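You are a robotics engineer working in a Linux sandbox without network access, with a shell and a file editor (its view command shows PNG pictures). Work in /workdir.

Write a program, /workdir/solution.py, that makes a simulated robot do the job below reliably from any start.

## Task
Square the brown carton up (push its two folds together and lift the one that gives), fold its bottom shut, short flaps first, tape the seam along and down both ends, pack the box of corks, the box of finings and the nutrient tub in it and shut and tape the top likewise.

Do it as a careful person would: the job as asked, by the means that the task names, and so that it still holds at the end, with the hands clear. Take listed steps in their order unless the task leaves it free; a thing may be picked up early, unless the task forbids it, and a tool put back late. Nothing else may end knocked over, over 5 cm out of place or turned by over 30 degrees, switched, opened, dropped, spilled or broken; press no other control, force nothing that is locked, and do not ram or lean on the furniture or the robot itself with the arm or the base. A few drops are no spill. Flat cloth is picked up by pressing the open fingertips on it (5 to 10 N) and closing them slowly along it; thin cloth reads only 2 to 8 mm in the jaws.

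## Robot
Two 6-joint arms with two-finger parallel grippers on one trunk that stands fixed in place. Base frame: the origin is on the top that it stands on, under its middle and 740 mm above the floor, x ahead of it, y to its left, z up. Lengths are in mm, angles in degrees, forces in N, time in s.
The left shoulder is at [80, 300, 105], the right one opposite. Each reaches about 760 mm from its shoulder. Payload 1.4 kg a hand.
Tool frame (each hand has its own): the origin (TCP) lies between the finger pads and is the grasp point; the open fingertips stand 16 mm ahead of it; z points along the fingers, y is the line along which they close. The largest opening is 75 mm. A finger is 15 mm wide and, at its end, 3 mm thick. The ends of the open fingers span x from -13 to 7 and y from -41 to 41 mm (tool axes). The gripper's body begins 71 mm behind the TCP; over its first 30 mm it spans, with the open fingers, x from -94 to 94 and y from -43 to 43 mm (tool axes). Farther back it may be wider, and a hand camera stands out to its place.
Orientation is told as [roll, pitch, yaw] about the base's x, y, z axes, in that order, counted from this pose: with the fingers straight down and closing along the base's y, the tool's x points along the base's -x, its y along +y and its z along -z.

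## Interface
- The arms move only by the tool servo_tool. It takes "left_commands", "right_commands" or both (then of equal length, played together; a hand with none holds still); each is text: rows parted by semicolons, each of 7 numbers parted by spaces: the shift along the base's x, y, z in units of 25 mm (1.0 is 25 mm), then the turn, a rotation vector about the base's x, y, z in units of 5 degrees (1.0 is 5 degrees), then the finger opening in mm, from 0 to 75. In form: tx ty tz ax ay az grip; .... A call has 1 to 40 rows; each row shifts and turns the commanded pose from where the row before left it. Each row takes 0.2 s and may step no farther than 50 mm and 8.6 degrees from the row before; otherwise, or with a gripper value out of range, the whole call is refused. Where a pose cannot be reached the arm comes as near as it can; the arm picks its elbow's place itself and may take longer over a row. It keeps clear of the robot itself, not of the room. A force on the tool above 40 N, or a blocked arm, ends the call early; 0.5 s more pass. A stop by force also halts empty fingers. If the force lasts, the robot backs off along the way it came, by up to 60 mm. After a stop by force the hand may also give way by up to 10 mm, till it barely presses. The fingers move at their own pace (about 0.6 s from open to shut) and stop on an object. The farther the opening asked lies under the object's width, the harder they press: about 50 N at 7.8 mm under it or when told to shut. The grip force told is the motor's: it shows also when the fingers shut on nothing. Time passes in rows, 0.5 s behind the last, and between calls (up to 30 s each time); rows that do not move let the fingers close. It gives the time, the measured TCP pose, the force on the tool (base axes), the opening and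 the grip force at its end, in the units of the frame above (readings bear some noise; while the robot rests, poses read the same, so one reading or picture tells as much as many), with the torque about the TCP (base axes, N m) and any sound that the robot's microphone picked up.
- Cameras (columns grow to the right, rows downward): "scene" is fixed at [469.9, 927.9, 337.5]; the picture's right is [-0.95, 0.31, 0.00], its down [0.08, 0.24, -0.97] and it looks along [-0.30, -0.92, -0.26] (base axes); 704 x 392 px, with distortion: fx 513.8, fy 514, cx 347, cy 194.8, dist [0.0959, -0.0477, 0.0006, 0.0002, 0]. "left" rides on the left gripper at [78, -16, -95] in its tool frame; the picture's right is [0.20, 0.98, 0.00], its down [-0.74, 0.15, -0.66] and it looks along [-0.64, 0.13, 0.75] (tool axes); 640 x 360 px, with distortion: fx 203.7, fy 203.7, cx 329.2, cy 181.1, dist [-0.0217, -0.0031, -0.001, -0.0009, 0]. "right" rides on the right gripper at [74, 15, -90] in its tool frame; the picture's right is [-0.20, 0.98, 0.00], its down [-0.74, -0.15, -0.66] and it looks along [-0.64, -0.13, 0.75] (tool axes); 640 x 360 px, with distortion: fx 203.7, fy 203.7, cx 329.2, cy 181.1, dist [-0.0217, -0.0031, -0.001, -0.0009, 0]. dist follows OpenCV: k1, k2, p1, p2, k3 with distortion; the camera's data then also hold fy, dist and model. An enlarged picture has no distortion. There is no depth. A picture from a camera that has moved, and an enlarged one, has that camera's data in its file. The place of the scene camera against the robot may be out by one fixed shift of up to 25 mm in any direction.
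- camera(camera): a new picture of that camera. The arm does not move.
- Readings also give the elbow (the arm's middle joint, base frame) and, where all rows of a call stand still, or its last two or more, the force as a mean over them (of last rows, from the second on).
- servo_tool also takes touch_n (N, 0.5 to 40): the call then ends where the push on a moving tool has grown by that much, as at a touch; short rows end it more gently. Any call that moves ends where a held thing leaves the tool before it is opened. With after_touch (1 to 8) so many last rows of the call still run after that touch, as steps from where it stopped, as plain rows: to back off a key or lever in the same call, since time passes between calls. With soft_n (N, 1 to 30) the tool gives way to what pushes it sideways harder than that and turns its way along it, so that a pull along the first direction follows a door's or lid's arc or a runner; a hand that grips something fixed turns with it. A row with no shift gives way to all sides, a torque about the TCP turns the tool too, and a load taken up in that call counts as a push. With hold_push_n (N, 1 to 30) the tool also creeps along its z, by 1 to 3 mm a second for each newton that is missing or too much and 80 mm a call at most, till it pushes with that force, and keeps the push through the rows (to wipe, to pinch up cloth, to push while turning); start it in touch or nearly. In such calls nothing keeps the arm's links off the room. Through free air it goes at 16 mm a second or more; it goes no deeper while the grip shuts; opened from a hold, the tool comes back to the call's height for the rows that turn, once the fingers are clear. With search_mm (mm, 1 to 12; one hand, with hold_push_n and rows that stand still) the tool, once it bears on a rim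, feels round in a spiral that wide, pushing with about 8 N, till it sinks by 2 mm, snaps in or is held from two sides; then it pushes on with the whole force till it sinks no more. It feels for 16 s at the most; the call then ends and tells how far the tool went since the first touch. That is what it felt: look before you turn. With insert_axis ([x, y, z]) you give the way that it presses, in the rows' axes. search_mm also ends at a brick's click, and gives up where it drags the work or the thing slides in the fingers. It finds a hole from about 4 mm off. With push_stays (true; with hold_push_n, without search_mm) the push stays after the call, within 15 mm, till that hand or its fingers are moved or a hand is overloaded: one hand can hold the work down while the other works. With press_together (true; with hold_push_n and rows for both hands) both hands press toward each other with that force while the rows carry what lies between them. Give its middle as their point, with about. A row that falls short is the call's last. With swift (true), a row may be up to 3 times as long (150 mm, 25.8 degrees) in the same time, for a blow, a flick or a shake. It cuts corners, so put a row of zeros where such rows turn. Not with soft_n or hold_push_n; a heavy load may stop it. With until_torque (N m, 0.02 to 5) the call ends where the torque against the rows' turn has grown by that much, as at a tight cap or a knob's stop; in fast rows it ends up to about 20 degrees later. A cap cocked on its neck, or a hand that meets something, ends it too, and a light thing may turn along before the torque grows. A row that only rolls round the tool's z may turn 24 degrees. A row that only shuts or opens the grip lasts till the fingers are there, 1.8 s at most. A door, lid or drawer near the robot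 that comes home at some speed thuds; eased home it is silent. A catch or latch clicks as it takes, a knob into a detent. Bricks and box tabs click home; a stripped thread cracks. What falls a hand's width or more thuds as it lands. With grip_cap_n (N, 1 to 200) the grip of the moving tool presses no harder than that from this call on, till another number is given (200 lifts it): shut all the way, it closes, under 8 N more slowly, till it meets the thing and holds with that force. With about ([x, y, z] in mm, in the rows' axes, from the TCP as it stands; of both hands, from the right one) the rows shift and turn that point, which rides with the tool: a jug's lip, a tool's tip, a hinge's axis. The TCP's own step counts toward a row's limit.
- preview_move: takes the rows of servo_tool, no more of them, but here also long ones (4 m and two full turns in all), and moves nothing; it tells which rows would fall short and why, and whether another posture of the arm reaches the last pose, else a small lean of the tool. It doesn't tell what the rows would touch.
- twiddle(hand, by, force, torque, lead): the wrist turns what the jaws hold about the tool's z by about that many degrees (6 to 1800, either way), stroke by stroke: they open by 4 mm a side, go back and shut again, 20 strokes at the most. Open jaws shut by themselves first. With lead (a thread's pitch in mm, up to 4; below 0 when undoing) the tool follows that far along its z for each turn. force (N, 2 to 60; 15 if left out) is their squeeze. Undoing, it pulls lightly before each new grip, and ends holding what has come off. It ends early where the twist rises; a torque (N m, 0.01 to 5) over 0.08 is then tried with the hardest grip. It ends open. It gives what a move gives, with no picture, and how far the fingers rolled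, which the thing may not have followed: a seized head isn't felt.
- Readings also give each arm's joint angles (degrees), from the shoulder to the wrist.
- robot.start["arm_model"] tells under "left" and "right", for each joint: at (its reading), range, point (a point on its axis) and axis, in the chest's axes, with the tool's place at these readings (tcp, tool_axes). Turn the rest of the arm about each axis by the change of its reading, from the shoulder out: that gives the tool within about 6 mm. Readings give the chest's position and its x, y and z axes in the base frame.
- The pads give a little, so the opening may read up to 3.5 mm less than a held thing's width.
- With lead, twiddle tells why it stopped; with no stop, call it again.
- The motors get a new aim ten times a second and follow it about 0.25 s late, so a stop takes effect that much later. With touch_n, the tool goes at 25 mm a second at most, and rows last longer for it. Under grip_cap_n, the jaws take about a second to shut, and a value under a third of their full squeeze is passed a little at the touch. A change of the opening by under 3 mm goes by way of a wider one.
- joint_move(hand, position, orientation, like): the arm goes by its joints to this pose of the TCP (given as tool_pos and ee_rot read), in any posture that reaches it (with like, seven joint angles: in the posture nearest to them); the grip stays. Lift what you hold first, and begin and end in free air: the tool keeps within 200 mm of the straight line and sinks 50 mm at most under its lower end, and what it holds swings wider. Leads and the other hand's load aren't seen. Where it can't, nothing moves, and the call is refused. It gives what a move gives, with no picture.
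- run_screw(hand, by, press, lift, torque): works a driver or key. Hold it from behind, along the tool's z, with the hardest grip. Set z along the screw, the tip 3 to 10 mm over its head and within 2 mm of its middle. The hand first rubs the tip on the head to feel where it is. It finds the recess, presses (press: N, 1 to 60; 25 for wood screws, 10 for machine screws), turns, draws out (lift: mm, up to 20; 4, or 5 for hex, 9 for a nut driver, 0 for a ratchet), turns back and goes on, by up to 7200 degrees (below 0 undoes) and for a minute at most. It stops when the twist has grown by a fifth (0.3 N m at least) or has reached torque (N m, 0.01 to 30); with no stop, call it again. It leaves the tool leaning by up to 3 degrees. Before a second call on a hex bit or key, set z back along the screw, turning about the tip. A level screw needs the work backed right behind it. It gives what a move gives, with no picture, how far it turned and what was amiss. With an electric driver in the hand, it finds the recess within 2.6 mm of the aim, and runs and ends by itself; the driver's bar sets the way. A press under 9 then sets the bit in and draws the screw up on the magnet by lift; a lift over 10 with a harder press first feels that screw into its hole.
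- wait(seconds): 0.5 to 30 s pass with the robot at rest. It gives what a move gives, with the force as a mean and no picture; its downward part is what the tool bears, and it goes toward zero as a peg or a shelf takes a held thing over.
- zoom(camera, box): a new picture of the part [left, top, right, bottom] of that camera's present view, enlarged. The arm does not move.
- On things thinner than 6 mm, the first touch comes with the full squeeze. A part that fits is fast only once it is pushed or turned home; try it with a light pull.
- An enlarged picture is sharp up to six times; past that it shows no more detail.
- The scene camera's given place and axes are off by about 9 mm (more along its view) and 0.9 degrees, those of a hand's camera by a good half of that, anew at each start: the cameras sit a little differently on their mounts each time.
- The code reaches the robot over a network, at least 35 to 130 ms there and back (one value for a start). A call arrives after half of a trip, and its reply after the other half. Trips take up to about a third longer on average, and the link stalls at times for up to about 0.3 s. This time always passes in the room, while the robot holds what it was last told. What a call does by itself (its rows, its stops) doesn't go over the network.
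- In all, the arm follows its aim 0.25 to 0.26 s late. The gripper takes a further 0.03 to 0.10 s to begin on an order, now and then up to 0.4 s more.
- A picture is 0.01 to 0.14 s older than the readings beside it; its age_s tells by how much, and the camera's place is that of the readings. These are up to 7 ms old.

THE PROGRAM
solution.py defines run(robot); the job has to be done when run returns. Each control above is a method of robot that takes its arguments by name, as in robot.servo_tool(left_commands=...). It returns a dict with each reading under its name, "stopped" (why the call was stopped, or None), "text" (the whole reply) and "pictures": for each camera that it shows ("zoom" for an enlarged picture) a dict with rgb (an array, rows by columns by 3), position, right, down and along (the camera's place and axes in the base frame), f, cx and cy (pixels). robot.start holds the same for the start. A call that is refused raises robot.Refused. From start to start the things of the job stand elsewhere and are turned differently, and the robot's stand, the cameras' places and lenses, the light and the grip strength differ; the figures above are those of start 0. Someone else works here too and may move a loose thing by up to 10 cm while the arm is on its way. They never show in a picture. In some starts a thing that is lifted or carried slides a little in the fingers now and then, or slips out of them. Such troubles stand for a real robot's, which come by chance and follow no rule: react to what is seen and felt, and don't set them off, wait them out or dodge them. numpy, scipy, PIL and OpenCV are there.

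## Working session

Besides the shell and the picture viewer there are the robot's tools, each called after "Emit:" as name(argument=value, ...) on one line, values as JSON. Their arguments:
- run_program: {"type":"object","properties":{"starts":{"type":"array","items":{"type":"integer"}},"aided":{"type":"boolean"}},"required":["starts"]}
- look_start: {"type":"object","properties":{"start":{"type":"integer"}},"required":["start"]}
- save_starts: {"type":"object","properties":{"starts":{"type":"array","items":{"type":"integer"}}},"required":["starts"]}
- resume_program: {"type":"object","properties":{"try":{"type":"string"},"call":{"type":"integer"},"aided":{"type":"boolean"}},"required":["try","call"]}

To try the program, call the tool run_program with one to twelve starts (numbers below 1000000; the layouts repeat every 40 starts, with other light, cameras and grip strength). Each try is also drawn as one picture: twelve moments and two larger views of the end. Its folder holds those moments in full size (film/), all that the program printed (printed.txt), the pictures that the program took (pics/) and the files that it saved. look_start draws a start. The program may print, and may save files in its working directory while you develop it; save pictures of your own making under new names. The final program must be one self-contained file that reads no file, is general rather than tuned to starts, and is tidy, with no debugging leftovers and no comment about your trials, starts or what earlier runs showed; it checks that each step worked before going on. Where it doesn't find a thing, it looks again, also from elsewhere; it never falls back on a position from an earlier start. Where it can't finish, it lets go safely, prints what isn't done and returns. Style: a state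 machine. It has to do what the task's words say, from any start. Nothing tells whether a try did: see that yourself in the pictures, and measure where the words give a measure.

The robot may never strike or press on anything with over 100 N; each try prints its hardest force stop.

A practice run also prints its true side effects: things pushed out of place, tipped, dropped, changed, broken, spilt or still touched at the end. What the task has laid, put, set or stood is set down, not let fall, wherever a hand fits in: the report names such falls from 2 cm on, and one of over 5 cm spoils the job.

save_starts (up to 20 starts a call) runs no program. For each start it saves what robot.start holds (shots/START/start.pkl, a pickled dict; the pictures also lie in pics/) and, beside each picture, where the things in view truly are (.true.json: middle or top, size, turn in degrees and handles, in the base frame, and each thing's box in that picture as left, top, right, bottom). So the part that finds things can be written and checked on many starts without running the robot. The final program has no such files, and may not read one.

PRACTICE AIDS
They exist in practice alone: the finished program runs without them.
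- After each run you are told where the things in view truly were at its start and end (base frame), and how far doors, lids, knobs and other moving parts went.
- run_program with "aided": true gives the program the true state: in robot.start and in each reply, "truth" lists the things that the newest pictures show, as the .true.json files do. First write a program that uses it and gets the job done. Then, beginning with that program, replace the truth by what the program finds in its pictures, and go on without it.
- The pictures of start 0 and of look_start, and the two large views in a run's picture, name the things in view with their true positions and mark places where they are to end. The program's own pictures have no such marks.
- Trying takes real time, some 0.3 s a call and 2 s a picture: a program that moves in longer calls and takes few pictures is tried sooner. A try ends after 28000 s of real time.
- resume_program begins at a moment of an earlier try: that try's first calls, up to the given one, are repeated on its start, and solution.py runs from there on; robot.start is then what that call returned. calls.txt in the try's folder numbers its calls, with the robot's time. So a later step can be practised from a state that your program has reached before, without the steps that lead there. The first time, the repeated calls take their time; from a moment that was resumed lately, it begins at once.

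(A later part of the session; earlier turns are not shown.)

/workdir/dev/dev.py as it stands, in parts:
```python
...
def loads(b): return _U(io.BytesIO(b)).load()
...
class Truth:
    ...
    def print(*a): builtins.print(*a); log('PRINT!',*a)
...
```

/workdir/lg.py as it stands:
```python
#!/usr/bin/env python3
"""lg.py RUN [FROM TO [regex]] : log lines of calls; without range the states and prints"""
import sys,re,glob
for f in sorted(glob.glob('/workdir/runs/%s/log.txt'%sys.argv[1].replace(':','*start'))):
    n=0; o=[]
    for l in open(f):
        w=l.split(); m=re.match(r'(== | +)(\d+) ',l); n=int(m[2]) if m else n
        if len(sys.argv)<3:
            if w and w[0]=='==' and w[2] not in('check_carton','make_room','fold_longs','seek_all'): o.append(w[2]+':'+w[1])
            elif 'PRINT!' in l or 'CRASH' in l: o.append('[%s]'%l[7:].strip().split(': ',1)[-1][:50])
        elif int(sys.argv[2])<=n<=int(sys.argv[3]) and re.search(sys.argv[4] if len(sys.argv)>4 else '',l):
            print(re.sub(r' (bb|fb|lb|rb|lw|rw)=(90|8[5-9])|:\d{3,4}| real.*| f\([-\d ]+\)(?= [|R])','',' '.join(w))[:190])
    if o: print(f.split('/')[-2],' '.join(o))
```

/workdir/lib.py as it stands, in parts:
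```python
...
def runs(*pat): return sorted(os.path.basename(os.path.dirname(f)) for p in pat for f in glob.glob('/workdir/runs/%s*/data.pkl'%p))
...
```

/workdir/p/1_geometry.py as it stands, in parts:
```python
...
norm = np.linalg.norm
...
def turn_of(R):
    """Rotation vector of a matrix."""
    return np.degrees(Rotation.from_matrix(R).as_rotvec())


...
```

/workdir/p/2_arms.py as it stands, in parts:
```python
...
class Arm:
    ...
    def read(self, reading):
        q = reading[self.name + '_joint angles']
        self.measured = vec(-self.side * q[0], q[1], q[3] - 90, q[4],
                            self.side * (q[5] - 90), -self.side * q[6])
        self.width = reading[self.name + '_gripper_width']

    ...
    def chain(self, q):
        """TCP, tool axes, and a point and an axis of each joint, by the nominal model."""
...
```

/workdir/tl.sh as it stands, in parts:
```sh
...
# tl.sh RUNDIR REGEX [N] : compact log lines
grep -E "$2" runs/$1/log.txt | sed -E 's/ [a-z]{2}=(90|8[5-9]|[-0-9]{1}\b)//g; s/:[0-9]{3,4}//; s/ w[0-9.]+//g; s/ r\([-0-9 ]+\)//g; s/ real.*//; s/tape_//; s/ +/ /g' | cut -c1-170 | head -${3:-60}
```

Emit:
run_program(starts=[3008,3029,3004,3006,3012,3013,3017,3018], aided=true)

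```text
start 3008: the program ran to its end; ended at 1316 s after 653 calls; force stops 0; side effects: none; picture: runs/066_start3008/film.png
truly, at the start (base frame, mm): brown carton middle [331.0, 157.0, 14.0], turned 87.0 degrees; box of corks middle [221.0, -16.0, 37.0], turned 28.0 degrees; brown carton inside top [375.0, 154.0, 91.0], turned 87.0 degrees; box of finings middle [82.0, -17.0, 18.0], turned -84.0 degrees; nutrient tub middle [219.0, -147.0, 44.0], turned 99.0 degrees; brown carton back bottom flap middle [429.0, 301.0, 23.0], turned to 0.0 degrees (shut 90.0, open 0.0); brown carton back wall middle [340.0, 306.0, 23.0], turned to 178.0 degrees (shut 90.0, open 0.0); packing board middle [315.0, 233.0, 6.0], turned 87.0 degrees; brown carton back top flap middle [251.0, 312.0, 23.0], turned to 0.0 degrees (shut 90.0, open 0.0); brown carton front bottom flap middle [420.0, 151.0, 14.0], turned to 0.0 degrees (shut 90.0, open 0.0); brown carton left bottom flap middle [414.0, 117.0, 20.0], turned to 0.0 degrees (shut 90.0, open 0.0); brown carton left wall middle [329.0, 122.0, 20.0], turned to 2.0 degrees (shut 90.0, open 0.0); brown carton left top flap middle [244.0, 127.0, 20.0], turned to 0.0 degrees (shut 90.0, open 0.0); red tape gun middle [331.0, 545.0, 41.0], turned -178.0 degrees
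truly, at the end (base frame, mm): brown carton middle [304.0, 127.0, 64.0], turned 8.0 degrees; packing board middle [315.0, 233.0, 6.0], turned 87.0 degrees; brown carton front top flap middle [309.0, 90.0, 115.0], turned to 90.2 degrees (shut 90.0, open 0.0); red tape gun middle [327.0, 546.0, 41.0], turned -179.0 degrees; brown carton right top flap middle [391.0, 61.0, 110.0], turned to 91.4 degrees (shut 90.0, open 0.0); brown carton left top flap middle [245.0, 43.0, 111.0], turned to 90.0 degrees (shut 90.0, open 0.0); brown carton front bottom flap middle [309.0, 90.0, 14.0], turned to 90.0 degrees (shut 90.0, open 0.0); brown carton right wall middle [429.0, 68.0, 64.0], turned to 87.4 degrees (shut 90.0, open 0.0); brown carton back top flap middle [327.0, 14.0, 115.0], turned to 90.3 degrees (shut 90.0, open 0.0); brown carton left wall middle [208.0, 35.0, 64.0], turned to 87.4 degrees (shut 90.0, open 0.0); brown carton back wall middle [333.0, -23.0, 64.0], turned to 92.6 degrees (shut 90.0, open 0.0); brown carton back bottom flap middle [327.0, 14.0, 14.0], turned to 90.0 degrees (shut 90.0, open 0.0)
truly, parts that move: brown carton back bottom flap turns from 90 (shut) to 0 (open) degrees: 0 at the start, -1.3 to 90.3 on the way, 90 at the end; brown carton back wall turns from 90 (shut) to 0 (open) degrees: 178 at the start, 45 to 178 on the way, 92.6 at the end; brown carton back top flap turns from 90 (shut) to 0 (open) degrees: 0 at the start, -0.7 to 90.3 on the way, 90.3 at the end; brown carton front bottom flap turns from 90 (shut) to 0 (open) degrees: 0 at the start, 0 to 90.3 on the way, 90 at the end; brown carton left bottom flap turns from 90 (shut) to 0 (open) degrees: 0 at the start, 0 to 147.7 on the way, 89.7 at the end; brown carton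 left wall turns from 90 (shut) to 0 (open) degrees: 2 at the start, 2 to 135 on the way, 87.4 at the end; brown carton left top flap turns from 90 (shut) to 0 (open) degrees: 0 at the start, -1.5 to 116.3 on the way, 90 at the end; brown carton front top flap turns from 90 (shut) to 0 (open) degrees: 0 at the start, 0 to 90.4 on the way, 90.2 at the end
The job is done.

start 3029: the program ran to its end; ended at 1577 s after 1101 calls; force stops 0; side effects: none; picture: runs/066_start3029/film.png
truly, at the start (base frame, mm): box of corks middle [117.0, -53.0, 30.0], turned -99.0 degrees; brown carton inside top [380.0, 192.0, 91.0], turned 90.0 degrees; box of finings middle [386.0, -103.0, 40.0], turned 46.0 degrees; nutrient tub middle [173.0, 105.0, 44.0], turned -7.0 degrees; brown carton back bottom flap middle [424.0, 342.0, 23.0], turned to 0.0 degrees (shut 90.0, open 0.0); brown carton back wall middle [335.0, 341.0, 23.0], turned to 178.0 degrees (shut 90.0, open 0.0); packing board middle [315.0, 266.0, 6.0], turned 90.0 degrees; brown carton front bottom flap middle [425.0, 192.0, 14.0], turned to 0.0 degrees (shut 90.0, open 0.0); brown carton left bottom flap middle [421.0, 157.0, 20.0], turned to 0.0 degrees (shut 90.0, open 0.0); brown carton left wall middle [336.0, 156.0, 20.0], turned to 2.0 degrees (shut 90.0, open 0.0); brown carton back top flap middle [246.0, 341.0, 23.0], turned to 0.0 degrees (shut 90.0, open 0.0); brown carton front top flap middle [247.0, 191.0, 14.0], turned to 0.0 degrees (shut 90.0, open 0.0); brown carton left top flap middle [251.0, 156.0, 20.0], turned to 0.0 degrees (shut 90.0, open 0.0); red tape gun middle [310.0, 579.0, 41.0], turned -175.0 degrees
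truly, at the end (base frame, mm): brown carton middle [336.0, 192.0, 14.0], turned 90.0 degrees; box of corks middle [274.0, -188.0, 25.0], turned -180.0 degrees; brown carton inside top [380.0, 192.0, 91.0], turned 90.0 degrees; box of finings middle [234.0, -322.0, 28.0], turned 0.0 degrees; nutrient tub middle [410.0, -317.0, 25.0], turned -106.0 degrees; red tape gun middle [310.0, 579.0, 41.0], turned -175.0 degrees; brown carton back top flap middle [246.0, 341.0, 23.0], turned to 0.0 degrees (shut 90.0, open 0.0); brown carton back wall middle [335.0, 341.0, 23.0], turned to 178.0 degrees (shut 90.0, open 0.0); brown carton back bottom flap middle [424.0, 342.0, 23.0], turned to 0.0 degrees (shut 90.0, open 0.0); packing board middle [315.0, 266.0, 6.0], turned 90.0 degrees; brown carton left top flap middle [251.0, 156.0, 20.0], turned to 0.0 degrees (shut 90.0, open 0.0); brown carton left wall middle [336.0, 156.0, 20.0], turned to 2.0 degrees (shut 90.0, open 0.0); brown carton left bottom flap middle [421.0, 157.0, 20.0], turned to 0.0 degrees (shut 90.0, open 0.0); brown carton front top flap middle [247.0, 191.0, 14.0], turned to 0.0 degrees (shut 90.0, open 0.0); brown carton front bottom flap middle [425.0, 192.0, 14.0], turned to 0.0 degrees (shut 90.0, open 0.0)
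truly, parts that move: brown carton back bottom flap turns from 90 (shut) to 0 (open) degrees: 0 at the start, 0 to 0 on the way, 0 at the end; brown carton back wall turns from 90 (shut) to 0 (open) degrees: 178 at the start, 178 to 178 on the way, 178 at the end; brown carton front bottom flap turns from 90 (shut) to 0 (open) degrees: 0 at the start, 0 to 0 on the way, 0 at the end; brown carton left bottom flap turns from 90 (shut) to 0 (open) degrees: 0 at the start, 0 to 0 on the way, 0 at the end; brown carton left wall turns from 90 (shut) to 0 (open) degrees: 2 at the start, 2 to 2 on the way, 2 at the end; brown carton back top flap turns from 90 (shut) to 0 (open) degrees: 0 at the start, 0 to 0 on the way, 0 at the end; brown carton front top flap turns from 90 (shut) to 0 (open) degrees: 0 at the start, 0 to 0 on the way, 0 at the end; brown carton left top flap turns from 90 (shut) to 0 (open) degrees: 0 at the start, 0 to 0 on the way, 0 at the end
make_room: the box of corks does not seem to be where it was
make_room: a move ended early (stopped in row 18 (right hand): the held thing left the tool; the commanded pose is now the measured one)
make_room: a move ended early (out of reach)
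STOPPED at make_room

start 3004: the program ran to its end; ended at 1907 s after 935 calls; force stops 0; side effects: none; picture: runs/066_start3004/film.png
truly, at the start (base frame, mm): brown carton middle [351.0, 89.0, 14.0], turned 88.0 degrees; box of corks middle [195.0, -210.0, 37.0], turned -132.0 degrees; brown carton inside top [396.0, 87.0, 91.0], turned 88.0 degrees; box of finings middle [321.0, -211.0, 40.0], turned -127.0 degrees; nutrient tub middle [272.0, -82.0, 44.0], turned 13.0 degrees; brown carton right wall middle [359.0, 274.0, 16.0], turned to 2.0 degrees (shut 90.0, open 0.0); brown carton right bottom flap middle [444.0, 270.0, 16.0], turned to -0.0 degrees (shut 90.0, open 0.0); brown carton back wall middle [357.0, 239.0, 23.0], turned to 178.0 degrees (shut 90.0, open 0.0); brown carton back bottom flap middle [446.0, 235.0, 23.0], turned to 0.0 degrees (shut 90.0, open 0.0); brown carton right top flap middle [274.0, 278.0, 16.0], turned to -0.0 degrees (shut 90.0, open 0.0); brown carton back top flap middle [269.0, 243.0, 23.0], turned to 0.0 degrees (shut 90.0, open 0.0); packing board middle [334.0, 165.0, 6.0], turned 88.0 degrees; red tape gun middle [344.0, 478.0, 41.0], turned -177.0 degrees; brown carton front bottom flap middle [440.0, 85.0, 14.0], turned to 0.0 degrees (shut 90.0, open 0.0); brown carton left wall middle [350.0, 54.0, 20.0], turned to 2.0 degrees (shut 90.0, open 0.0); brown carton left bottom flap middle [435.0, 50.0, 20.0], turned to 0.0 degrees (shut 90.0, open 0.0)
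truly, at the end (base frame, mm): brown carton middle [390.0, 65.0, 64.0], turned -18.0 degrees; red tape gun middle [344.0, 482.0, 41.0], turned -177.0 degrees; packing board middle [334.0, 165.0, 6.0], turned 88.0 degrees; brown carton back wall middle [346.0, -83.0, 64.0], turned to 91.8 degrees (shut 90.0, open 0.0); brown carton back top flap middle [358.0, -46.0, 115.0], turned to 90.3 degrees (shut 90.0, open 0.0); brown carton front top flap middle [378.0, 29.0, 115.0], turned to 90.3 degrees (shut 90.0, open 0.0); brown carton left top flap middle [298.0, 15.0, 111.0], turned to 90.0 degrees (shut 90.0, open 0.0); brown carton left wall middle [261.0, 25.0, 64.0], turned to 88.2 degrees (shut 90.0, open 0.0); brown carton right top flap middle [438.0, -32.0, 111.0], turned to 90.0 degrees (shut 90.0, open 0.0); brown carton back bottom flap middle [358.0, -46.0, 14.0], turned to 90.0 degrees (shut 90.0, open 0.0); brown carton right wall middle [474.0, -43.0, 64.0], turned to 88.2 degrees (shut 90.0, open 0.0); brown carton front bottom flap middle [378.0, 29.0, 14.0], turned to 90.0 degrees (shut 90.0, open 0.0)
truly, parts that move: brown carton right wall turns from 90 (shut) to 0 (open) degrees: 2 at the start, 2 to 135 on the way, 88.2 at the end; brown carton right bottom flap turns from 90 (shut) to 0 (open) degrees: -0 at the start, -0 to 148.5 on the way, 89.7 at the end; brown carton back wall turns from 90 (shut) to 0 (open) degrees: 178 at the start, 45 to 178 on the way, 91.8 at the end; brown carton back bottom flap turns from 90 (shut) to 0 (open) degrees: 0 at the start, -1.6 to 90.4 on the way, 90 at the end; brown carton right top flap turns from 90 (shut) to 0 (open) degrees: -0 at the start, -0 to 148.4 on the way, 90 at the end; brown carton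 back top flap turns from 90 (shut) to 0 (open) degrees: 0 at the start, -1.6 to 90.3 on the way, 90.3 at the end; brown carton front bottom flap turns from 90 (shut) to 0 (open) degrees: 0 at the start, 0 to 90.4 on the way, 90 at the end; brown carton left wall turns from 90 (shut) to 0 (open) degrees: 2 at the start, 2 to 135 on the way, 88.2 at the end
fold_top_shorts: the carton does not seem to be where it was
tape_near_end: a move ended early (stopped in row 2 (right hand): the arm was blocked (hand on something outside); the commanded pose is now the measured one)
The top lacks tape at 16 spots.
tape_near_end: a move ended early (stopped in row 2 (right hand): the arm was blocked (hand on something outside); the commanded pose is now the measured one)
The top lacks tape at 13 spots.
tape_far_end: the roller of the tape gun does not follow the carton
Not done: taping the top

start 3006: the program ran to its end; ended at 1258 s after 630 calls; force stops 0; side effects: none; picture: runs/066_start3006/film.png
truly, at the start (base frame, mm): box of corks middle [189.0, -83.0, 37.0], turned -74.0 degrees; brown carton inside top [280.0, 111.0, 91.0], turned 69.0 degrees; box of finings middle [452.0, 32.0, 40.0], turned 44.0 degrees; nutrient tub middle [403.0, -114.0, 44.0], turned -30.0 degrees; brown carton right bottom flap middle [383.0, 269.0, 16.0], turned to -0.0 degrees (shut 90.0, open 0.0); brown carton back bottom flap middle [374.0, 235.0, 23.0], turned to 0.0 degrees (shut 90.0, open 0.0); brown carton back wall middle [291.0, 267.0, 23.0], turned to 178.0 degrees (shut 90.0, open 0.0); packing board middle [330.0, 205.0, 6.0], turned 88.0 degrees; brown carton back top flap middle [208.0, 298.0, 23.0], turned to 0.0 degrees (shut 90.0,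 open 0.0); brown carton front bottom flap middle [321.0, 95.0, 14.0], turned to 0.0 degrees (shut 90.0, open 0.0); red tape gun middle [336.0, 518.0, 41.0], turned -177.0 degrees; brown carton left bottom flap middle [305.0, 64.0, 20.0], turned to 0.0 degrees (shut 90.0, open 0.0); brown carton left wall middle [225.0, 94.0, 20.0], turned to 2.0 degrees (shut 90.0, open 0.0); brown carton left top flap middle [146.0, 124.0, 20.0], turned to 0.0 degrees (shut 90.0, open 0.0)
truly, at the end (base frame, mm): brown carton middle [302.0, 122.0, 64.0], turned 10.0 degrees; packing board middle [329.0, 205.0, 6.0], turned 88.0 degrees; brown carton front top flap middle [308.0, 85.0, 115.0], turned to 90.2 degrees (shut 90.0, open 0.0); red tape gun middle [321.0, 519.0, 41.0], turned -176.0 degrees; brown carton right top flap middle [391.0, 59.0, 108.0], turned to 94.7 degrees (shut 90.0, open 0.0); brown carton left top flap middle [245.0, 35.0, 111.0], turned to 90.0 degrees (shut 90.0, open 0.0); brown carton right wall middle [428.0, 67.0, 64.0], turned to 87.9 degrees (shut 90.0, open 0.0); brown carton back top flap middle [328.0, 10.0, 115.0], turned to 90.3 degrees (shut 90.0, open 0.0); brown carton back wall middle [335.0, -28.0, 64.0], turned to 92.1 degrees (shut 90.0, open 0.0); brown carton right bottom flap middle [391.0, 59.0, 17.0], turned to 89.7 degrees (shut 90.0, open 0.0); brown carton left wall middle [208.0, 27.0, 64.0], turned to 87.9 degrees (shut 90.0, open 0.0); brown carton back bottom flap middle [328.0, 10.0, 14.0], turned to 90.0 degrees (shut 90.0, open 0.0)
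truly, parts that move: brown carton right bottom flap turns from 90 (shut) to 0 (open) degrees: -0 at the start, -0 to 148.4 on the way, 89.7 at the end; brown carton back bottom flap turns from 90 (shut) to 0 (open) degrees: 0 at the start, -1.2 to 90.3 on the way, 90 at the end; brown carton back wall turns from 90 (shut) to 0 (open) degrees: 178 at the start, 45 to 178 on the way, 92.1 at the end; brown carton back top flap turns from 90 (shut) to 0 (open) degrees: 0 at the start, -1.8 to 90.3 on the way, 90.3 at the end; brown carton front bottom flap turns from 90 (shut) to 0 (open) degrees: 0 at the start, -0.2 to 90.4 on the way, 90 at the end; brown carton left bottom flap turns from 90 (shut) to 0 (open) degrees: 0 at the start, 0 to 148 on the way, 89.7 at the end; brown carton left wall turns from 90 (shut) to 0 (open) degrees: 2 at the start, 2 to 135 on the way, 87.9 at the end; brown carton left top flap turns from 90 (shut) to 0 (open) degrees: 0 at the start, -1.4 to 117.5 on the way, 90 at the end
The job is done.

start 3012: the program ran to its end; ended at 1389 s after 705 calls; force stops 0; side effects: none; picture: runs/066_start3012/film.png
truly, at the start (base frame, mm): brown carton middle [355.0, 131.0, 14.0], turned 92.0 degrees; box of corks middle [228.0, -151.0, 37.0], turned 61.0 degrees; brown carton inside top [400.0, 132.0, 91.0], turned 92.0 degrees; box of finings middle [461.0, -101.0, 40.0], turned 75.0 degrees; nutrient tub middle [460.0, -21.0, 44.0], turned -88.0 degrees; brown carton back bottom flap middle [440.0, 283.0, 23.0], turned to 0.0 degrees (shut 90.0, open 0.0); brown carton back wall middle [351.0, 280.0, 23.0], turned to 178.0 degrees (shut 90.0, open 0.0); brown carton right bottom flap middle [435.0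, 318.0, 16.0], turned to -0.0 degrees (shut 90.0, open 0.0); brown carton right wall middle [350.0, 316.0, 16.0], turned to 2.0 degrees (shut 90.0, open 0.0); packing board middle [333.0, 205.0, 6.0], turned 92.0 degrees; brown carton back top flap middle [262.0, 278.0, 23.0], turned to 0.0 degrees (shut 90.0, open 0.0); brown carton right top flap middle [265.0, 313.0, 16.0], turned to -0.0 degrees (shut 90.0, open 0.0); brown carton front bottom flap middle [444.0, 133.0, 14.0], turned to 0.0 degrees (shut 90.0, open 0.0); brown carton left bottom flap middle [441.0, 98.0, 20.0], turned to 0.0 degrees (shut 90.0, open 0.0); brown carton left wall middle [356.0, 95.0, 20.0], turned to 2.0 degrees (shut 90.0, open 0.0); red tape gun middle [320.0, 518.0, 41.0], turned -173.0 degrees
truly, at the end (base frame, mm): brown carton middle [306.0, 127.0, 64.0], turned 12.0 degrees; packing board middle [333.0, 205.0, 6.0], turned 92.0 degrees; brown carton front top flap middle [314.0, 89.0, 115.0], turned to 90.2 degrees (shut 90.0, open 0.0); red tape gun middle [319.0, 515.0, 41.0], turned -175.0 degrees; brown carton right top flap middle [397.0, 67.0, 110.0], turned to 91.6 degrees (shut 90.0, open 0.0); brown carton front bottom flap middle [314.0, 89.0, 14.0], turned to 90.0 degrees (shut 90.0, open 0.0); brown carton right wall middle [434.0, 76.0, 64.0], turned to 87.9 degrees (shut 90.0, open 0.0); brown carton back top flap middle [336.0, 15.0, 115.0], turned to 90.3 degrees (shut 90.0, open 0.0); brown carton right bottom flap middle [397.0, 67.0, 17.0], turned to 89.7 degrees (shut 90.0, open 0.0); brown carton back wall middle [344.0, -22.0, 64.0], turned to 92.1 degrees (shut 90.0, open 0.0); brown carton left wall middle [216.0, 28.0, 64.0], turned to 87.9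 degrees (shut 90.0, open 0.0); brown carton back bottom flap middle [336.0, 15.0, 14.0], turned to 90.0 degrees (shut 90.0, open 0.0)
truly, parts that move: brown carton back bottom flap turns from 90 (shut) to 0 (open) degrees: 0 at the start, -1.4 to 90.3 on the way, 90 at the end; brown carton back wall turns from 90 (shut) to 0 (open) degrees: 178 at the start, 45 to 178 on the way, 92.1 at the end; brown carton right bottom flap turns from 90 (shut) to 0 (open) degrees: -0 at the start, -0 to 148.2 on the way, 89.7 at the end; brown carton right wall turns from 90 (shut) to 0 (open) degrees: 2 at the start, 2 to 135 on the way, 87.9 at the end; brown carton back top flap turns from 90 (shut) to 0 (open) degrees: 0 at the start, -1.5 to 90.3 on the way, 90.3 at the end; brown carton right top flap turns from 90 (shut) to 0 (open) degrees: -0 at the start, -0 to 152.4 on the way, 91.6 at the end; brown carton front bottom flap turns from 90 (shut) to 0 (open) degrees: 0 at the start, 0 to 90.4 on the way, 90 at the end; brown carton left bottom flap turns from 90 (shut) to 0 (open) degrees: 0 at the start, 0 to 148.4 on the way, 89.7 at the end
check_shut: a long flap has sprung up again
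The job is done.

start 3013: the program ran to its end; ended at 2068 s after 1050 calls; force stops 0; side effects: none; picture: runs/066_start3013/film.png
truly, at the start (base frame, mm): brown carton middle [299.0, 114.0, 14.0], turned 103.0 degrees; box of corks middle [253.0, -170.0, 37.0], turned 36.0 degrees; brown carton inside top [342.0, 124.0, 91.0], turned 103.0 degrees; box of finings middle [369.0, -122.0, 40.0], turned -115.0 degrees; nutrient tub middle [204.0, -75.0, 44.0], turned 177.0 degrees; brown carton back bottom flap middle [353.0, 280.0, 23.0], turned to 0.0 degrees (shut 90.0, open 0.0); brown carton right bottom flap middle [342.0, 313.0, 16.0], turned to -0.0 degrees (shut 90.0, open 0.0); packing board middle [339.0, 206.0, 6.0], turned 90.0 degrees; brown carton back wall middle [266.0, 260.0, 23.0], turned to 178.0 degrees (shut 90.0, open 0.0); brown carton right wall middle [259.0, 295.0, 16.0], turned to 2.0 degrees (shut 90.0, open 0.0); brown carton front bottom flap middle [385.0, 133.0, 14.0], turned to 0.0 degrees (shut 90.0, open 0.0); brown carton left bottom flap middle [389.0, 98.0, 20.0], turned to 0.0 degrees (shut 90.0, open 0.0); brown carton back top flap middle [180.0, 241.0, 23.0], turned to 0.0 degrees (shut 90.0, open 0.0); brown carton right top flap middle [176.0, 276.0, 16.0], turned to -0.0 degrees (shut 90.0, open 0.0); red tape gun middle [333.0, 519.0, 41.0], turned -175.0 degrees; brown carton left wall middle [306.0, 80.0, 20.0], turned to 2.0 degrees (shut 90.0, open 0.0)
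truly, at the end (base frame, mm): brown carton middle [376.0, 69.0, 64.0], turned -19.0 degrees; packing board middle [339.0, 207.0, 6.0], turned 90.0 degrees; red tape gun middle [331.0, 522.0, 41.0], turned -175.0 degrees; brown carton back wall middle [331.0, -78.0, 64.0], turned to 92.6 degrees (shut 90.0, open 0.0); brown carton back top flap middle [343.0, -42.0, 115.0], turned to 90.3 degrees (shut 90.0, open 0.0); brown carton front top flap middle [363.0, 33.0, 115.0], turned to 90.2 degrees (shut 90.0, open 0.0); brown carton left top flap middle [284.0, 22.0, 111.0], turned to 90.0 degrees (shut 90.0, open 0.0); brown carton left wall middle [248.0, 33.0, 64.0], turned to 87.4 degrees (shut 90.0, open 0.0); brown carton right wall middle [459.0, -41.0, 64.0], turned to 87.4 degrees (shut 90.0, open 0.0); brown carton front bottom flap middle [363.0, 33.0, 14.0], turned to 90.0 degrees (shut 90.0, open 0.0)
truly, parts that move: brown carton back bottom flap turns from 90 (shut) to 0 (open) degrees: 0 at the start, -1.7 to 90.3 on the way, 90 at the end; brown carton right bottom flap turns from 90 (shut) to 0 (open) degrees: -0 at the start, -0 to 148 on the way, 89.7 at the end; brown carton back wall turns from 90 (shut) to 0 (open) degrees: 178 at the start, 45 to 178 on the way, 92.6 at the end; brown carton right wall turns from 90 (shut) to 0 (open) degrees: 2 at the start, 2 to 135 on the way, 87.4 at the end; brown carton front bottom flap turns from 90 (shut) to 0 (open) degrees: 0 at the start, -0.7 to 90.5 on the way, 90 at the end; brown carton left bottom flap turns from 90 (shut) to 0 (open) degrees: 0 at the start, 0 to 148.1 on the way, 89.7 at the end; brown carton back top flap turns from 90 (shut) to 0 (open) degrees: 0 at the start, -1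 to 90.3 on the way, 90.3 at the end; brown carton right top flap turns from 90 (shut) to 0 (open) degrees: -0 at the start, -0 to 150.4 on the way, 90.2 at the end
pack: the nutrient tub does not seem to be where it was
fold_top_shorts: the carton does not seem to be where it was
tape_near_end: a move ended early (stopped in row 4 (right hand): the arm was blocked (hand on something outside); the commanded pose is now the measured one)
The top lacks tape at 16 spots.
tape_far_end: the roller of the tape gun does not follow the carton
The top lacks tape at 4 spots.
tape_far_end: the roller of the tape gun does not follow the carton
Not done: taping the top, putting the tape gun back

start 3017: the program ran to its end; ended at 1242 s after 623 calls; force stops 0; side effects: none; picture: runs/066_start3017/film.png
truly, at the start (base frame, mm): brown carton middle [334.0, 120.0, 14.0], turned 89.0 degrees; box of corks middle [179.0, -60.0, 37.0], turned -19.0 degrees; brown carton inside top [378.0, 119.0, 91.0], turned 89.0 degrees; box of finings middle [210.0, -172.0, 40.0], turned -86.0 degrees; nutrient tub middle [401.0, -148.0, 44.0], turned -68.0 degrees; brown carton back bottom flap middle [426.0, 268.0, 23.0], turned to 0.0 degrees (shut 90.0, open 0.0); brown carton back wall middle [337.0, 270.0, 23.0], turned to 178.0 degrees (shut 90.0, open 0.0); packing board middle [315.0, 196.0, 6.0], turned 89.0 degrees; brown carton back top flap middle [248.0, 272.0, 23.0], turned to 0.0 degrees (shut 90.0, open 0.0); brown carton front bottom flap middle [422.0, 118.0, 14.0], turned to 0.0 degrees (shut 90.0, open 0.0); brown carton left bottom flap middle [418.0, 83.0, 20.0], turned to 0.0 degrees (shut 90.0, open 0.0); brown carton left wall middle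 [333.0, 85.0, 20.0], turned to 2.0 degrees (shut 90.0, open 0.0); red tape gun middle [319.0, 508.0, 41.0], turned -176.0 degrees; brown carton front top flap middle [245.0, 122.0, 14.0], turned to 0.0 degrees (shut 90.0, open 0.0); brown carton left top flap middle [248.0, 87.0, 20.0], turned to 0.0 degrees (shut 90.0, open 0.0)
truly, at the end (base frame, mm): brown carton middle [297.0, 128.0, 64.0], turned 12.0 degrees; packing board middle [315.0, 196.0, 6.0], turned 89.0 degrees; brown carton front top flap middle [305.0, 90.0, 115.0], turned to 90.2 degrees (shut 90.0, open 0.0); red tape gun middle [318.0, 506.0, 41.0], turned -179.0 degrees; brown carton right top flap middle [388.0, 68.0, 111.0], turned to 90.0 degrees (shut 90.0, open 0.0); brown carton left top flap middle [243.0, 39.0, 111.0], turned to 90.0 degrees (shut 90.0, open 0.0); brown carton right wall middle [425.0, 77.0, 64.0], turned to 87.8 degrees (shut 90.0, open 0.0); brown carton back top flap middle [327.0, 16.0, 115.0], turned to 90.3 degrees (shut 90.0, open 0.0); brown carton back wall middle [335.0, -21.0, 64.0], turned to 92.2 degrees (shut 90.0, open 0.0); brown carton left wall middle [206.0, 29.0, 64.0], turned to 87.8 degrees (shut 90.0, open 0.0)
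truly, parts that move: brown carton back bottom flap turns from 90 (shut) to 0 (open) degrees: 0 at the start, -1.2 to 90.4 on the way, 90 at the end; brown carton back wall turns from 90 (shut) to 0 (open) degrees: 178 at the start, 45 to 178 on the way, 92.2 at the end; brown carton back top flap turns from 90 (shut) to 0 (open) degrees: 0 at the start, -1.1 to 90.3 on the way, 90.3 at the end; brown carton front bottom flap turns from 90 (shut) to 0 (open) degrees: 0 at the start, 0 to 90.4 on the way, 90 at the end; brown carton left bottom flap turns from 90 (shut) to 0 (open) degrees: 0 at the start, 0 to 148.3 on the way, 89.7 at the end; brown carton left wall turns from 90 (shut) to 0 (open) degrees: 2 at the start, 2 to 135 on the way, 87.8 at the end; brown carton front top flap turns from 90 (shut) to 0 (open) degrees: 0 at the start, -0.5 to 90.4 on the way, 90.2 at the end; brown carton left top flap turns from 90 (shut) to 0 (open) degrees: 0 at the start, -4.2 to 115.4 on the way, 90 at the end
The job is done.

start 3018: the program ran to its end; ended at 1536 s after 779 calls; force stops 0; side effects: none; picture: runs/066_start3018/film.png
truly, at the start (base frame, mm): brown carton middle [350.0, 131.0, 14.0], turned 92.0 degrees; box of corks middle [177.0, -52.0, 37.0], turned 1.0 degrees; brown carton inside top [395.0, 133.0, 91.0], turned 92.0 degrees; box of finings middle [459.0, -10.0, 40.0], turned 175.0 degrees; nutrient tub middle [486.0, -93.0, 44.0], turned 147.0 degrees; brown carton back bottom flap middle [432.0, 285.0, 23.0], turned to 0.0 degrees (shut 90.0, open 0.0); brown carton back wall middle [343.0, 281.0, 23.0], turned to 178.0 degrees (shut 90.0, open 0.0); packing board middle [327.0, 205.0, 6.0], turned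 92.0 degrees; brown carton back top flap middle [255.0, 277.0, 23.0], turned to 0.0 degrees (shut 90.0, open 0.0); brown carton front bottom flap middle [439.0, 135.0, 14.0], turned to 0.0 degrees (shut 90.0, open 0.0); brown carton left bottom flap middle [436.0, 100.0, 20.0], turned to 0.0 degrees (shut 90.0, open 0.0); brown carton left wall middle [352.0, 96.0, 20.0], turned to 2.0 degrees (shut 90.0, open 0.0); brown carton front top flap middle [261.0, 127.0, 14.0], turned to 0.0 degrees (shut 90.0, open 0.0); red tape gun middle [310.0, 517.0, 41.0], turned -173.0 degrees; brown carton left top flap middle [267.0, 92.0, 20.0], turned to 0.0 degrees (shut 90.0, open 0.0)
truly, at the end (base frame, mm): brown carton middle [311.0, 112.0, 64.0], turned 8.0 degrees; packing board middle [326.0, 205.0, 6.0], turned 92.0 degrees; brown carton front top flap middle [316.0, 74.0, 115.0], turned to 90.2 degrees (shut 90.0, open 0.0); red tape gun middle [297.0, 518.0, 41.0], turned -172.0 degrees; brown carton right top flap middle [398.0, 45.0, 109.0], turned to 93.2 degrees (shut 90.0, open 0.0); brown carton left top flap middle [251.0, 28.0, 111.0], turned to 90.0 degrees (shut 90.0, open 0.0); brown carton back wall middle [338.0, -39.0, 64.0], turned to 92.4 degrees (shut 90.0, open 0.0); brown carton right wall middle [435.0, 52.0, 64.0], turned to 87.6 degrees (shut 90.0, open 0.0); brown carton back top flap middle [333.0, -1.0, 115.0], turned to 90.3 degrees (shut 90.0, open 0.0); brown carton left wall middle [214.0, 21.0, 64.0], turned to 87.6 degrees (shut 90.0, open 0.0); brown carton back bottom flap middle [333.0, -1.0, 14.0], turned to 90.0 degrees (shut 90.0, open 0.0)
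truly, parts that move: brown carton back bottom flap turns from 90 (shut) to 0 (open) degrees: 0 at the start, -1.3 to 90.3 on the way, 90 at the end; brown carton back wall turns from 90 (shut) to 0 (open) degrees: 178 at the start, 45 to 178 on the way, 92.4 at the end; brown carton back top flap turns from 90 (shut) to 0 (open) degrees: 0 at the start, -1.5 to 90.3 on the way, 90.3 at the end; brown carton front bottom flap turns from 90 (shut) to 0 (open) degrees: 0 at the start, 0 to 90.4 on the way, 90 at the end; brown carton left bottom flap turns from 90 (shut) to 0 (open) degrees: 0 at the start, 0 to 148.1 on the way, 89.7 at the end; brown carton left wall turns from 90 (shut) to 0 (open) degrees: 2 at the start, 2 to 135 on the way, 87.6 at the end; brown carton front top flap turns from 90 (shut) to 0 (open) degrees: 0 at the start, -0.6 to 90.7 on the way, 90.2 at the end; brown carton left top flap turns from 90 (shut) to 0 (open) degrees: 0 at the start, -0.8 to 116.4 on the way, 90 at the end
make_room: the box of finings does not seem to be where it was
make_room: the fingers do not get round the nutrient tub
The job is done.
```

```bash
cd /workdir; for s in 3004 3013 3012; do ./lg.py 066:$s; done | sed -E 's/survey.*stand_up:[0-9]+//; s/tape_seam:[0-9]+ tape_far_end:[0-9]+/TAPE/g; s/fold_bottom_shorts.*turn_over/../'; ./lg.py 066:3018 | cut -c1-400
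```

```text
066_start3004  ..:368 pack:389 pack:412 pack:435 fold_top_shorts:469 [the carton does not seem to be where it was] recover:475 fold_top_shorts:510 bend_far_flap:526 fold_top_longs:536 hold_shut:543 check_shut:546 take_gun:552 tape_near_end:566 [a move ended early (stopped in row 2 (right hand):] recover:575 check_tape:622 [The top lacks tape at 16 spots.] fold_top_longs:654 hold_shut:660 check_shut:663 take_gun:669 tape_near_end:681 [a move ended early (stopped in row 2 (right hand):] recover:700 check_tape:749 [The top lacks tape at 13 spots.] fold_top_longs:781 hold_shut:787 check_shut:790 take_gun:796 tape_near_end:810 TAPE [the roller of the tape gun does not follow the car] recover:853 check_tape:901 check_gun:922 [taping the top]
066_start3013  ..:392 pack:413 [the nutrient tub does not seem to be where it was] recover:418 pack:496 pack:521 pack:546 fold_top_shorts:582 [the carton does not seem to be where it was] recover:588 fold_top_shorts:623 bend_far_flap:639 fold_top_longs:649 hold_shut:657 check_shut:660 take_gun:666 tape_near_end:680 [a move ended early (stopped in row 4 (right hand):] recover:684 check_tape:728 [The top lacks tape at 16 spots.] fold_top_longs:760 hold_shut:766 check_shut:769 take_gun:775 tape_near_end:794 TAPE [the roller of the tape gun does not follow the car] recover:843 check_tape:888 [The top lacks tape at 4 spots.] hold_again:908 check_shut:915 take_gun:921 tape_near_end:933 TAPE [the roller of the tape gun does not follow the car] recover:981 check_tape:1026 [taping the top, putting the tape gun back]
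066_start3012  ..:457 pack:478 pack:504 pack:529 fold_top_shorts:563 bend_far_flap:579 fold_top_longs:589 hold_shut:596 check_shut:599 take_gun:605 tape_near_end:618 TAPE return_gun:669 check_tape:681 check_gun:692 [The job is done.]
066_start3018 survey:0 [the box of finings does not seem to be where it wa] recover:123 [the fingers do not get round the nutrient tub] recover:204 drag:286 drag:306 square_up:326 stand_up:356 fold_bottom_shorts:379 slide_carton:398 fold_bottom_longs:419 hold_shut:428 check_shut:431 take_gun:437 tape_near_end:451 tape_seam:474 tape_far_end:492 return_gun:507 check_tape:520 turn_over:531 pack:552 p
```

```bash
cd /workdir && ./lg.py 066:3004 466 475 | cut -c1-170; ./lg.py 066:3004 505 580 | cut -c1-200 | sed -E 's/ r\([-0-9 ]+\)//g; s/ w[0-9.]+//g' | grep -v -E "inspect|reach_for|fetch_gun|settle"; grep -h "carton_stays" runs/066_*/log.txt | wc -l;  grep -A1 -h "== [0-9]* tape_near_end" runs/066_*/log.txt | grep -v -E "^(==|--)" | cut -c1-130
```

```text
466 inspect R(367 -159 247) e(2 1 -2) r(0 0 0) w74.8 | C(320 51 64) y10
# find_carton (323 50 115) y10.3 o91 f(0 1 2 0) s0.35 4s
== 469 fold_top_shorts t=936
470 fold_top_shorts R(188 3 160) e(0 1 1) r(0 0 0) w0.0 | C(320 51 64) y10
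471 fold_top_shorts L(451 84 218) e(2 1 0) r(0 0 0) w0.0 | C(320 51 64) y10
# carton_stays False s0.35 0s
PRINT! fold_top_shorts: the carton does not seem to be where it was
== 475 recover t=955
# find_carton (321 50 115) y10.2 o91 f(1 1 2 1) s0.37 7s
== 510 fold_top_shorts t=1026
511 fold_top_shorts R(187 4 159) e(0 2 1) | C(320 51 64) y10
512 fold_top_shorts L(449 84 217) e(1 1 0) | C(320 51 64) y10
# carton_stays False s0.37 0s
516 fold_top_shorts L(459 86 170) e(2 1 -3) | C(320 51 64) y10
517 fold_top_shorts L(439 83 171) e(3 2 -1) F(-1 0 0) R(209 8 162) e(3 2 4) F(1 0 0) | rt=4 C(319 51 65) y10
518 fold_top_shorts L(428 80 169) e(1 1 -4) F(-3 0 0) R(217 10 163) e(4 3 3) F(3 1 -1) | lt=7 rt=13 C(319 52 64) y10
519 fold_top_shorts L(417 79 166) e(0 1 -6) F(-4 -1 -1) R(224 11 162) e(3 2 3) F(4 1 -2) | lt=13 rt=21 C(319 52 64) y10
520 fold_top_shorts L(411 78 164) e(8 3 -5) F(-3 -1 -2) R(232 13 159) e(0 2 3) F(4 1 -3) | lt=22 rt=26 C(319 52 64) y10
521 fold_top_shorts L(400 75 159) e(9 2 -2) F(-3 0 -3) R(241 14 152) e(0 2 3) F(3 1 -4) | lt=36 rt=39 C(319 52 64) y10
522 fold_top_shorts L(385 75 146) e(4 4 -4) F(-2 0 -4) R(249 16 144) e(1 3 3) F(2 0 -4) | lt=52 rt=59 C(319 52 64) y10
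523 fold_top_shorts L(378 74 132) e(4 5 -5) F(-1 0 -4) R(255 17 134) e(1 3 2) F(1 0 -5) | lt=68 rt=75 C(319 52 64) y10
524 fold_top_shorts L(376 74 118) e(4 4 -5) F(0 0 -4) R(254 17 119) e(-2 2 -1) F(0 0 -5) | lt=89 rt=89 C(319 52 64) y10
525 fold_top_shorts L(376 74 107) e(4 5 -1) F(1 0 -4) R(254 17 106) e(-2 2 -3) F(-2 0 -5) | lt=108 rt=99 C(319 52 64) y10
526 fold_top_shorts R(228 -4 111) e(-2 0 -8) F(0 0 -15) | lt=114 rt=99 C(319 52 64) y10
== 526 bend_far_flap t=1061
527 bend_far_flap L(397 80 73) e(4 7 0) F(4 1 -2) | lt=114 rt=146 C(319 52 64) y10
529 bend_far_flap L(378 70 220) e(6 0 3) | lt=114 rt=89 C(320 51 64) y10 NEAR!4
== 535 fold_longs t=1084
== 536 fold_top_longs t=1084
537 fold_top_longs L(278 155 180) e(2 2 0) | lt=115 rt=89 C(320 52 64) y10
538 fold_top_longs L(289 79 118) e(0 4 -6) F(0 0 -10) | ft=90 lt=115 rt=90 C(321 51 64) y10
540 fold_top_longs R(168 -32 163) e(0 0 -4) | ft=90 lt=90 rt=90 C(321 51 64) y10
541 fold_top_longs R(314 -63 179) e(0 0 -2) | ft=90 lt=90 rt=90 C(321 51 64) y10
542 fold_top_longs L(288 74 118) e(-1 -1 -6) F(0 0 -8) R(297 26 120) e(-1 -2 -4) F(0 0 -9) | bt=90 ft=90 lt=90 rt=90 C(321 58 64) y11
== 543 hold_shut t=1125
544 hold_shut R(388 58 119) e(4 -1 -6) F(0 0 -13) | bt=86 ft=90 lt=90 rt=90 C(321 58 64) y11
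545 hold_shut L(278 148 193) e(3 2 2) | bt=87 ft=90 lt=90 rt=90 C(321 58 64) y11
== 546 check_shut t=1133
# find_carton (325 58 115) y12.2 o91 f(89 -3 87 93) s0.49 4s
== 552 take_gun t=1146
# refit_item 0.62 d(2 2 0) s0.49 0s
# refit_item 0.62 d(1 -3 0) s0.49 0s
# fit_held_gun 188 30 -11 s0.89 0s
566 take_gun L(179 28 157) e(1 2 -1) | bt=87 ft=90 lt=90 rt=90 C(320 59 64) y11
== 566 tape_near_end t=1174
567 tape_near_end R(385 57 114) e(2 -2 -11) F(0 0 -23) | bt=88 ft=90 lt=90 rt=90 C(320 58 64) y11
568 tape_near_end L(184 32 64) e(0 4 -4) | bt=88 ft=90 lt=90 rt=90 C(320 58 64) y11
# fit_held_gun 188 30 -10 s0.87 0s
571 tape_near_end L(192 31 61) e(2 2 -1) | bt=88 ft=90 lt=90 rt=90 C(320 59 64) y11
>> stopped in row 2 (right hand): the arm was blocked (hand on something outside); the commanded pose is now the measured one
574 tape_near_end L(178 55 29) e(-9 12 -14) R(390 61 128) e(1 0 4) | bt=82 ft=86 lt=89 rt=89 C(320 59 64) y11
PRINT! tape_near_end: a move ended early (stopped in row 2 (right hand): the arm was blocked (hand on something outside); the commanded pose is now the measured one)
== 575 recover t=1183
577 free_hand L(178 55 28) e(0 0 0) | bt=81 ft=86 lt=89 rt=89 C(320 59 64) y11
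578 free_hand L(181 54 69) e(3 -2 0) | bt=81 ft=86 lt=89 rt=89 C(320 59 64) y11
579 free_hand L(183 54 111) e(5 -2 3) | bt=80 ft=86 lt=89 rt=89 C(320 59 64) y11
580 free_hand L(182 55 160) e(4 0 2) | bt=80 ft=85 lt=89 rt=89 C(320 59 64) y11
82
  295 tape_near_end:1893 R(383 59 187) e(2 -3 -12) r(-2 0 0) w74.9 F(0 0 -23) f(3 -1 21) | bb=88 fb=90 ft=3 lb=90 lw=88 rb=90 C(31
  567 tape_near_end:1893 R(385 57 114) e(2 -2 -11) r(-2 0 0) w74.6 F(0 0 -23) f(2 1 22) | bb=90 bt=88 fb=90 ft=90 lt=90 rb=89 rt=9
  682 tape_near_end:1893 R(422 -50 109) e(-4 -10 -16) r(-2 2 0) w74.5 F(0 0 -23) f(2 0 23) | bb=90 bt=89 fb=90 ft=90 lb=89 lt=90 r
  811 tape_near_end:1893 R(424 -44 109) e(-6 -10 -16) r(-2 3 0) w74.8 F(0 0 -23) f(2 -2 22) | bb=90 bt=90 fb=90 ft=90 lb=89 lt=90 
  302 tape_near_end:1893 R(382 61 187) e(2 -2 -12) r(-2 0 0) w74.9 F(0 0 -23) f(1 0 21) | bb=87 fb=90 lb=90 lw=87 rb=90 C(312 56 1
  543 tape_near_end:1893 R(389 49 112) e(2 -7 -13) r(-2 0 0) w74.5 F(0 0 -23) f(3 0 23) | bb=90 bt=87 fb=90 ft=90 lb=89 lt=90 rb=8
  320 tape_near_end:1893 R(379 57 183) e(0 -5 -16) r(-2 2 -1) w74.5 F(0 0 -23) f(2 -1 21) | bb=90 fb=88 lb=90 lw=87 rb=90 C(310 58
  563 tape_near_end:1893 R(384 52 112) e(0 -4 -13) r(-1 1 0) w74.9 F(0 0 -23) f(2 1 20) | bb=90 bt=87 fb=90 ft=90 lb=89 lt=90 lw=8
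  382 tape_near_end:1893 R(383 62 185) e(2 -2 -14) r(-2 1 0) w74.8 F(0 0 -23) f(1 -2 21) | bb=88 fb=90 ft=2 lb=90 lw=87 rb=90 C(31
  619 tape_near_end:1893 R(393 53 114) e(3 -6 -11) r(-2 1 0) w74.8 F(0 0 -23) f(2 0 19) | bb=90 bt=87 fb=90 ft=90 lb=89 lt=90 rb=8
  299 tape_near_end:1893 R(386 66 187) e(2 1 -12) r(-1 0 0) w75.0 F(0 0 -23) f(1 -2 22) | bb=82 fb=90 ft=2 lb=90 lw=87 rb=90 C(313
   >> stopped in row 4 (right hand): the arm was blocked (hand on something outside); the commanded pose is now the measured one
  795 tape_near_end:1893 R(408 -41 110) e(-5 -9 -15) r(-2 2 0) w74.9 F(0 0 -23) f(2 -2 23) | bb=90 bt=89 fb=90 ft=90 lb=89 lt=90 r
  934 tape_near_end:1893 R(407 -35 110) e(-6 -6 -15) r(-2 2 0) w74.9 F(0 0 -23) f(0 -1 22) | bb=90 bt=90 fb=90 ft=90 lb=89 lt=90 r
  297 tape_near_end:1893 R(385 58 187) e(2 -3 -12) r(-2 0 0) w74.9 F(0 0 -23) f(2 0 21) | bb=87 fb=90 ft=2 lb=90 lw=87 rb=90 C(316
  535 tape_near_end:1893 R(385 54 109) e(1 -5 -16) r(-2 1 0) w74.5 F(0 0 -23) f(4 0 23) | bb=90 bt=87 fb=90 ft=90 lb=89 lt=90 lw=8
  452 tape_near_end:1893 R(381 54 186) e(-2 -7 -13) r(-2 1 0) w74.5 F(0 0 -23) f(2 0 21) | bb=88 fb=90 ft=1 lb=90 lw=87 rb=90 C(31
  692 tape_near_end:1893 R(388 43 117) e(0 -9 -8) r(-2 1 0) w74.9 F(0 0 -23) f(2 -1 17) | bb=90 bt=88 fb=90 ft=90 lb=89 lt=90 lw=8
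```

```bash
cd /workdir && ./lg.py 066:3004 650 663 | cut -c1-200 | sed -E 's/ r\([-0-9 ]+\)//g; s/ w[0-9.]+//g' | grep -v -E "reach_for|fetch_gun|settle"; ./lg.py 066:3004 580 600 | cut -c1-200 | sed -E 's/ r\([-0-9 ]+\)//g; s/ w[0-9.]+//g' | grep -E "free_hand"; cat > /tmp/t5.py <<'E'
exec(open('/workdir/lib.py').read())
import re,collections
G=collections.defaultdict(list)
for r in runs('066'):
    d=loads(open('/workdir/runs/%s/data.pkl'%r,'rb').read())
    for tag,name,q,m,drift,F,mass,qc,*_ in d['track']:
        if norm(F)>5:
            a=getattr(B,name); (p,R),(pc,Rc)=a.chain(m)[:2],a.chain(qc)[:2]
            G[tag.split(':')[0],name,round(norm(F))].append((norm(p-pc),norm(turn_of(R@Rc.T))))
for k,v in G.items():
    v=np.array(v)
    if v[:,0].max()>4*k[2]+15 or v[:,0].max()>90: print(k,len(v),v.min(0),v.max(0))
E
OMP_NUM_THREADS=1 python3 /tmp/t5.py
```

```text
650 inspect R(355 -133 250) e(0 1 1) | bt=41 ft=52 lt=88 rt=89 C(363 -17 64) y-19
# find_carton (367 -18 115) y-19.3 o91 f(43 -2 55 89) s0.45 3s
== 653 fold_longs t=1328
== 654 fold_top_longs t=1328
655 fold_top_longs L(358 37 184) e(-1 -1 2) | bt=41 ft=52 lt=88 rt=89 C(363 -17 64) y-19
656 fold_top_longs L(350 19 119) e(-2 -1 -5) F(0 0 -10) | bt=41 ft=90 lt=90 rt=90 C(363 -17 64) y-19
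658 fold_top_longs R(322 -70 188) e(2 0 0) | bt=41 ft=90 lt=90 rt=90 C(363 -17 64) y-19
659 fold_top_longs L(348 17 120) e(-4 -3 -4) F(0 0 -8) R(336 -28 120) e(0 -3 -5) F(0 0 -9) | bt=90 ft=90 lt=90 rt=90 C(363 -17 64) y-19
== 660 hold_shut t=1364
661 hold_shut R(424 -50 119) e(-2 -10 -6) F(0 0 -13) | bt=87 ft=90 lt=90 rt=90 C(363 -17 64) y-19
662 hold_shut L(375 88 192) e(1 -1 1) | bt=88 ft=90 lt=90 rt=90 C(363 -16 64) y-19
== 663 check_shut t=1372
580 free_hand L(182 55 160) e(4 0 2) | bt=80 ft=85 lt=89 rt=89 C(320 59 64) y11
589 free_hand L(308 319 212) e(1 -1 2) | bt=76 ft=83 lt=89 rt=89 C(321 60 64) y11
590 free_hand R(396 67 143) e(5 4 11) | bt=67 ft=75 lt=89 rt=89 C(321 60 64) y12
591 free_hand R(308 -321 210) e(1 -1 0) | bt=41 ft=52 lt=88 rt=89 C(354 -22 64) y-23
('square_up', 'left', 23) 7 [81.8 22.2] [105.9  26.2]
('square_up', 'left', 25) 7 [88.3 24.2] [113.8  28.6]
('square_up', 'left', 24) 7 [83.5 22.6] [106.1  26.9]
('fold_bottom_longs', 'left', 9) 16 [64.7 13. ] [74.6 15.5]
('fold_bottom_longs', 'right', 9) 8 [72.  13.8] [77.  15.6]
('hold_shut', 'right', 13) 18 [68.9 15.3] [90.1 17.8]
('tape_near_end', 'right', 23) 110 [100.   20.2] [139.3  31.9]
('tape_near_end', 'left', 6) 60 [47.8 16.3] [86.3 25.5]
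('tape_seam', 'left', 7) 36 [13.3  3.1] [62.9  8. ]
('tape_seam', 'left', 8) 140 [14.   1.1] [49.   5.5]
('tape_seam', 'right', 14) 15 [74.2 16.1] [99.9 20.9]
('tape_far_end', 'right', 20) 15 [94.3 19.1] [118.   26.1]
('tape_far_end', 'left', 8) 40 [29.9 13.6] [50.9 18. ]
('tape_far_end', 'left', 7) 44 [31.9 12. ] [50.  18.2]
('fold_top_shorts', 'right', 15) 7 [90.2 18.2] [98.9 20.2]
('fold_top_longs', 'left', 10) 10 [62.5 12. ] [69.  15.4]
('fold_top_longs', 'left', 8) 10 [55.1 12.4] [70.9 14. ]
('fold_top_longs', 'right', 9) 10 [66.5 12.3] [78.2 15.6]
('hold_again', 'right', 13) 1 [80.9 15.9] [80.9 15.9]
('tape_near_end', 'left', 7) 4 [53.4 20.7] [61.6 25.8]
```

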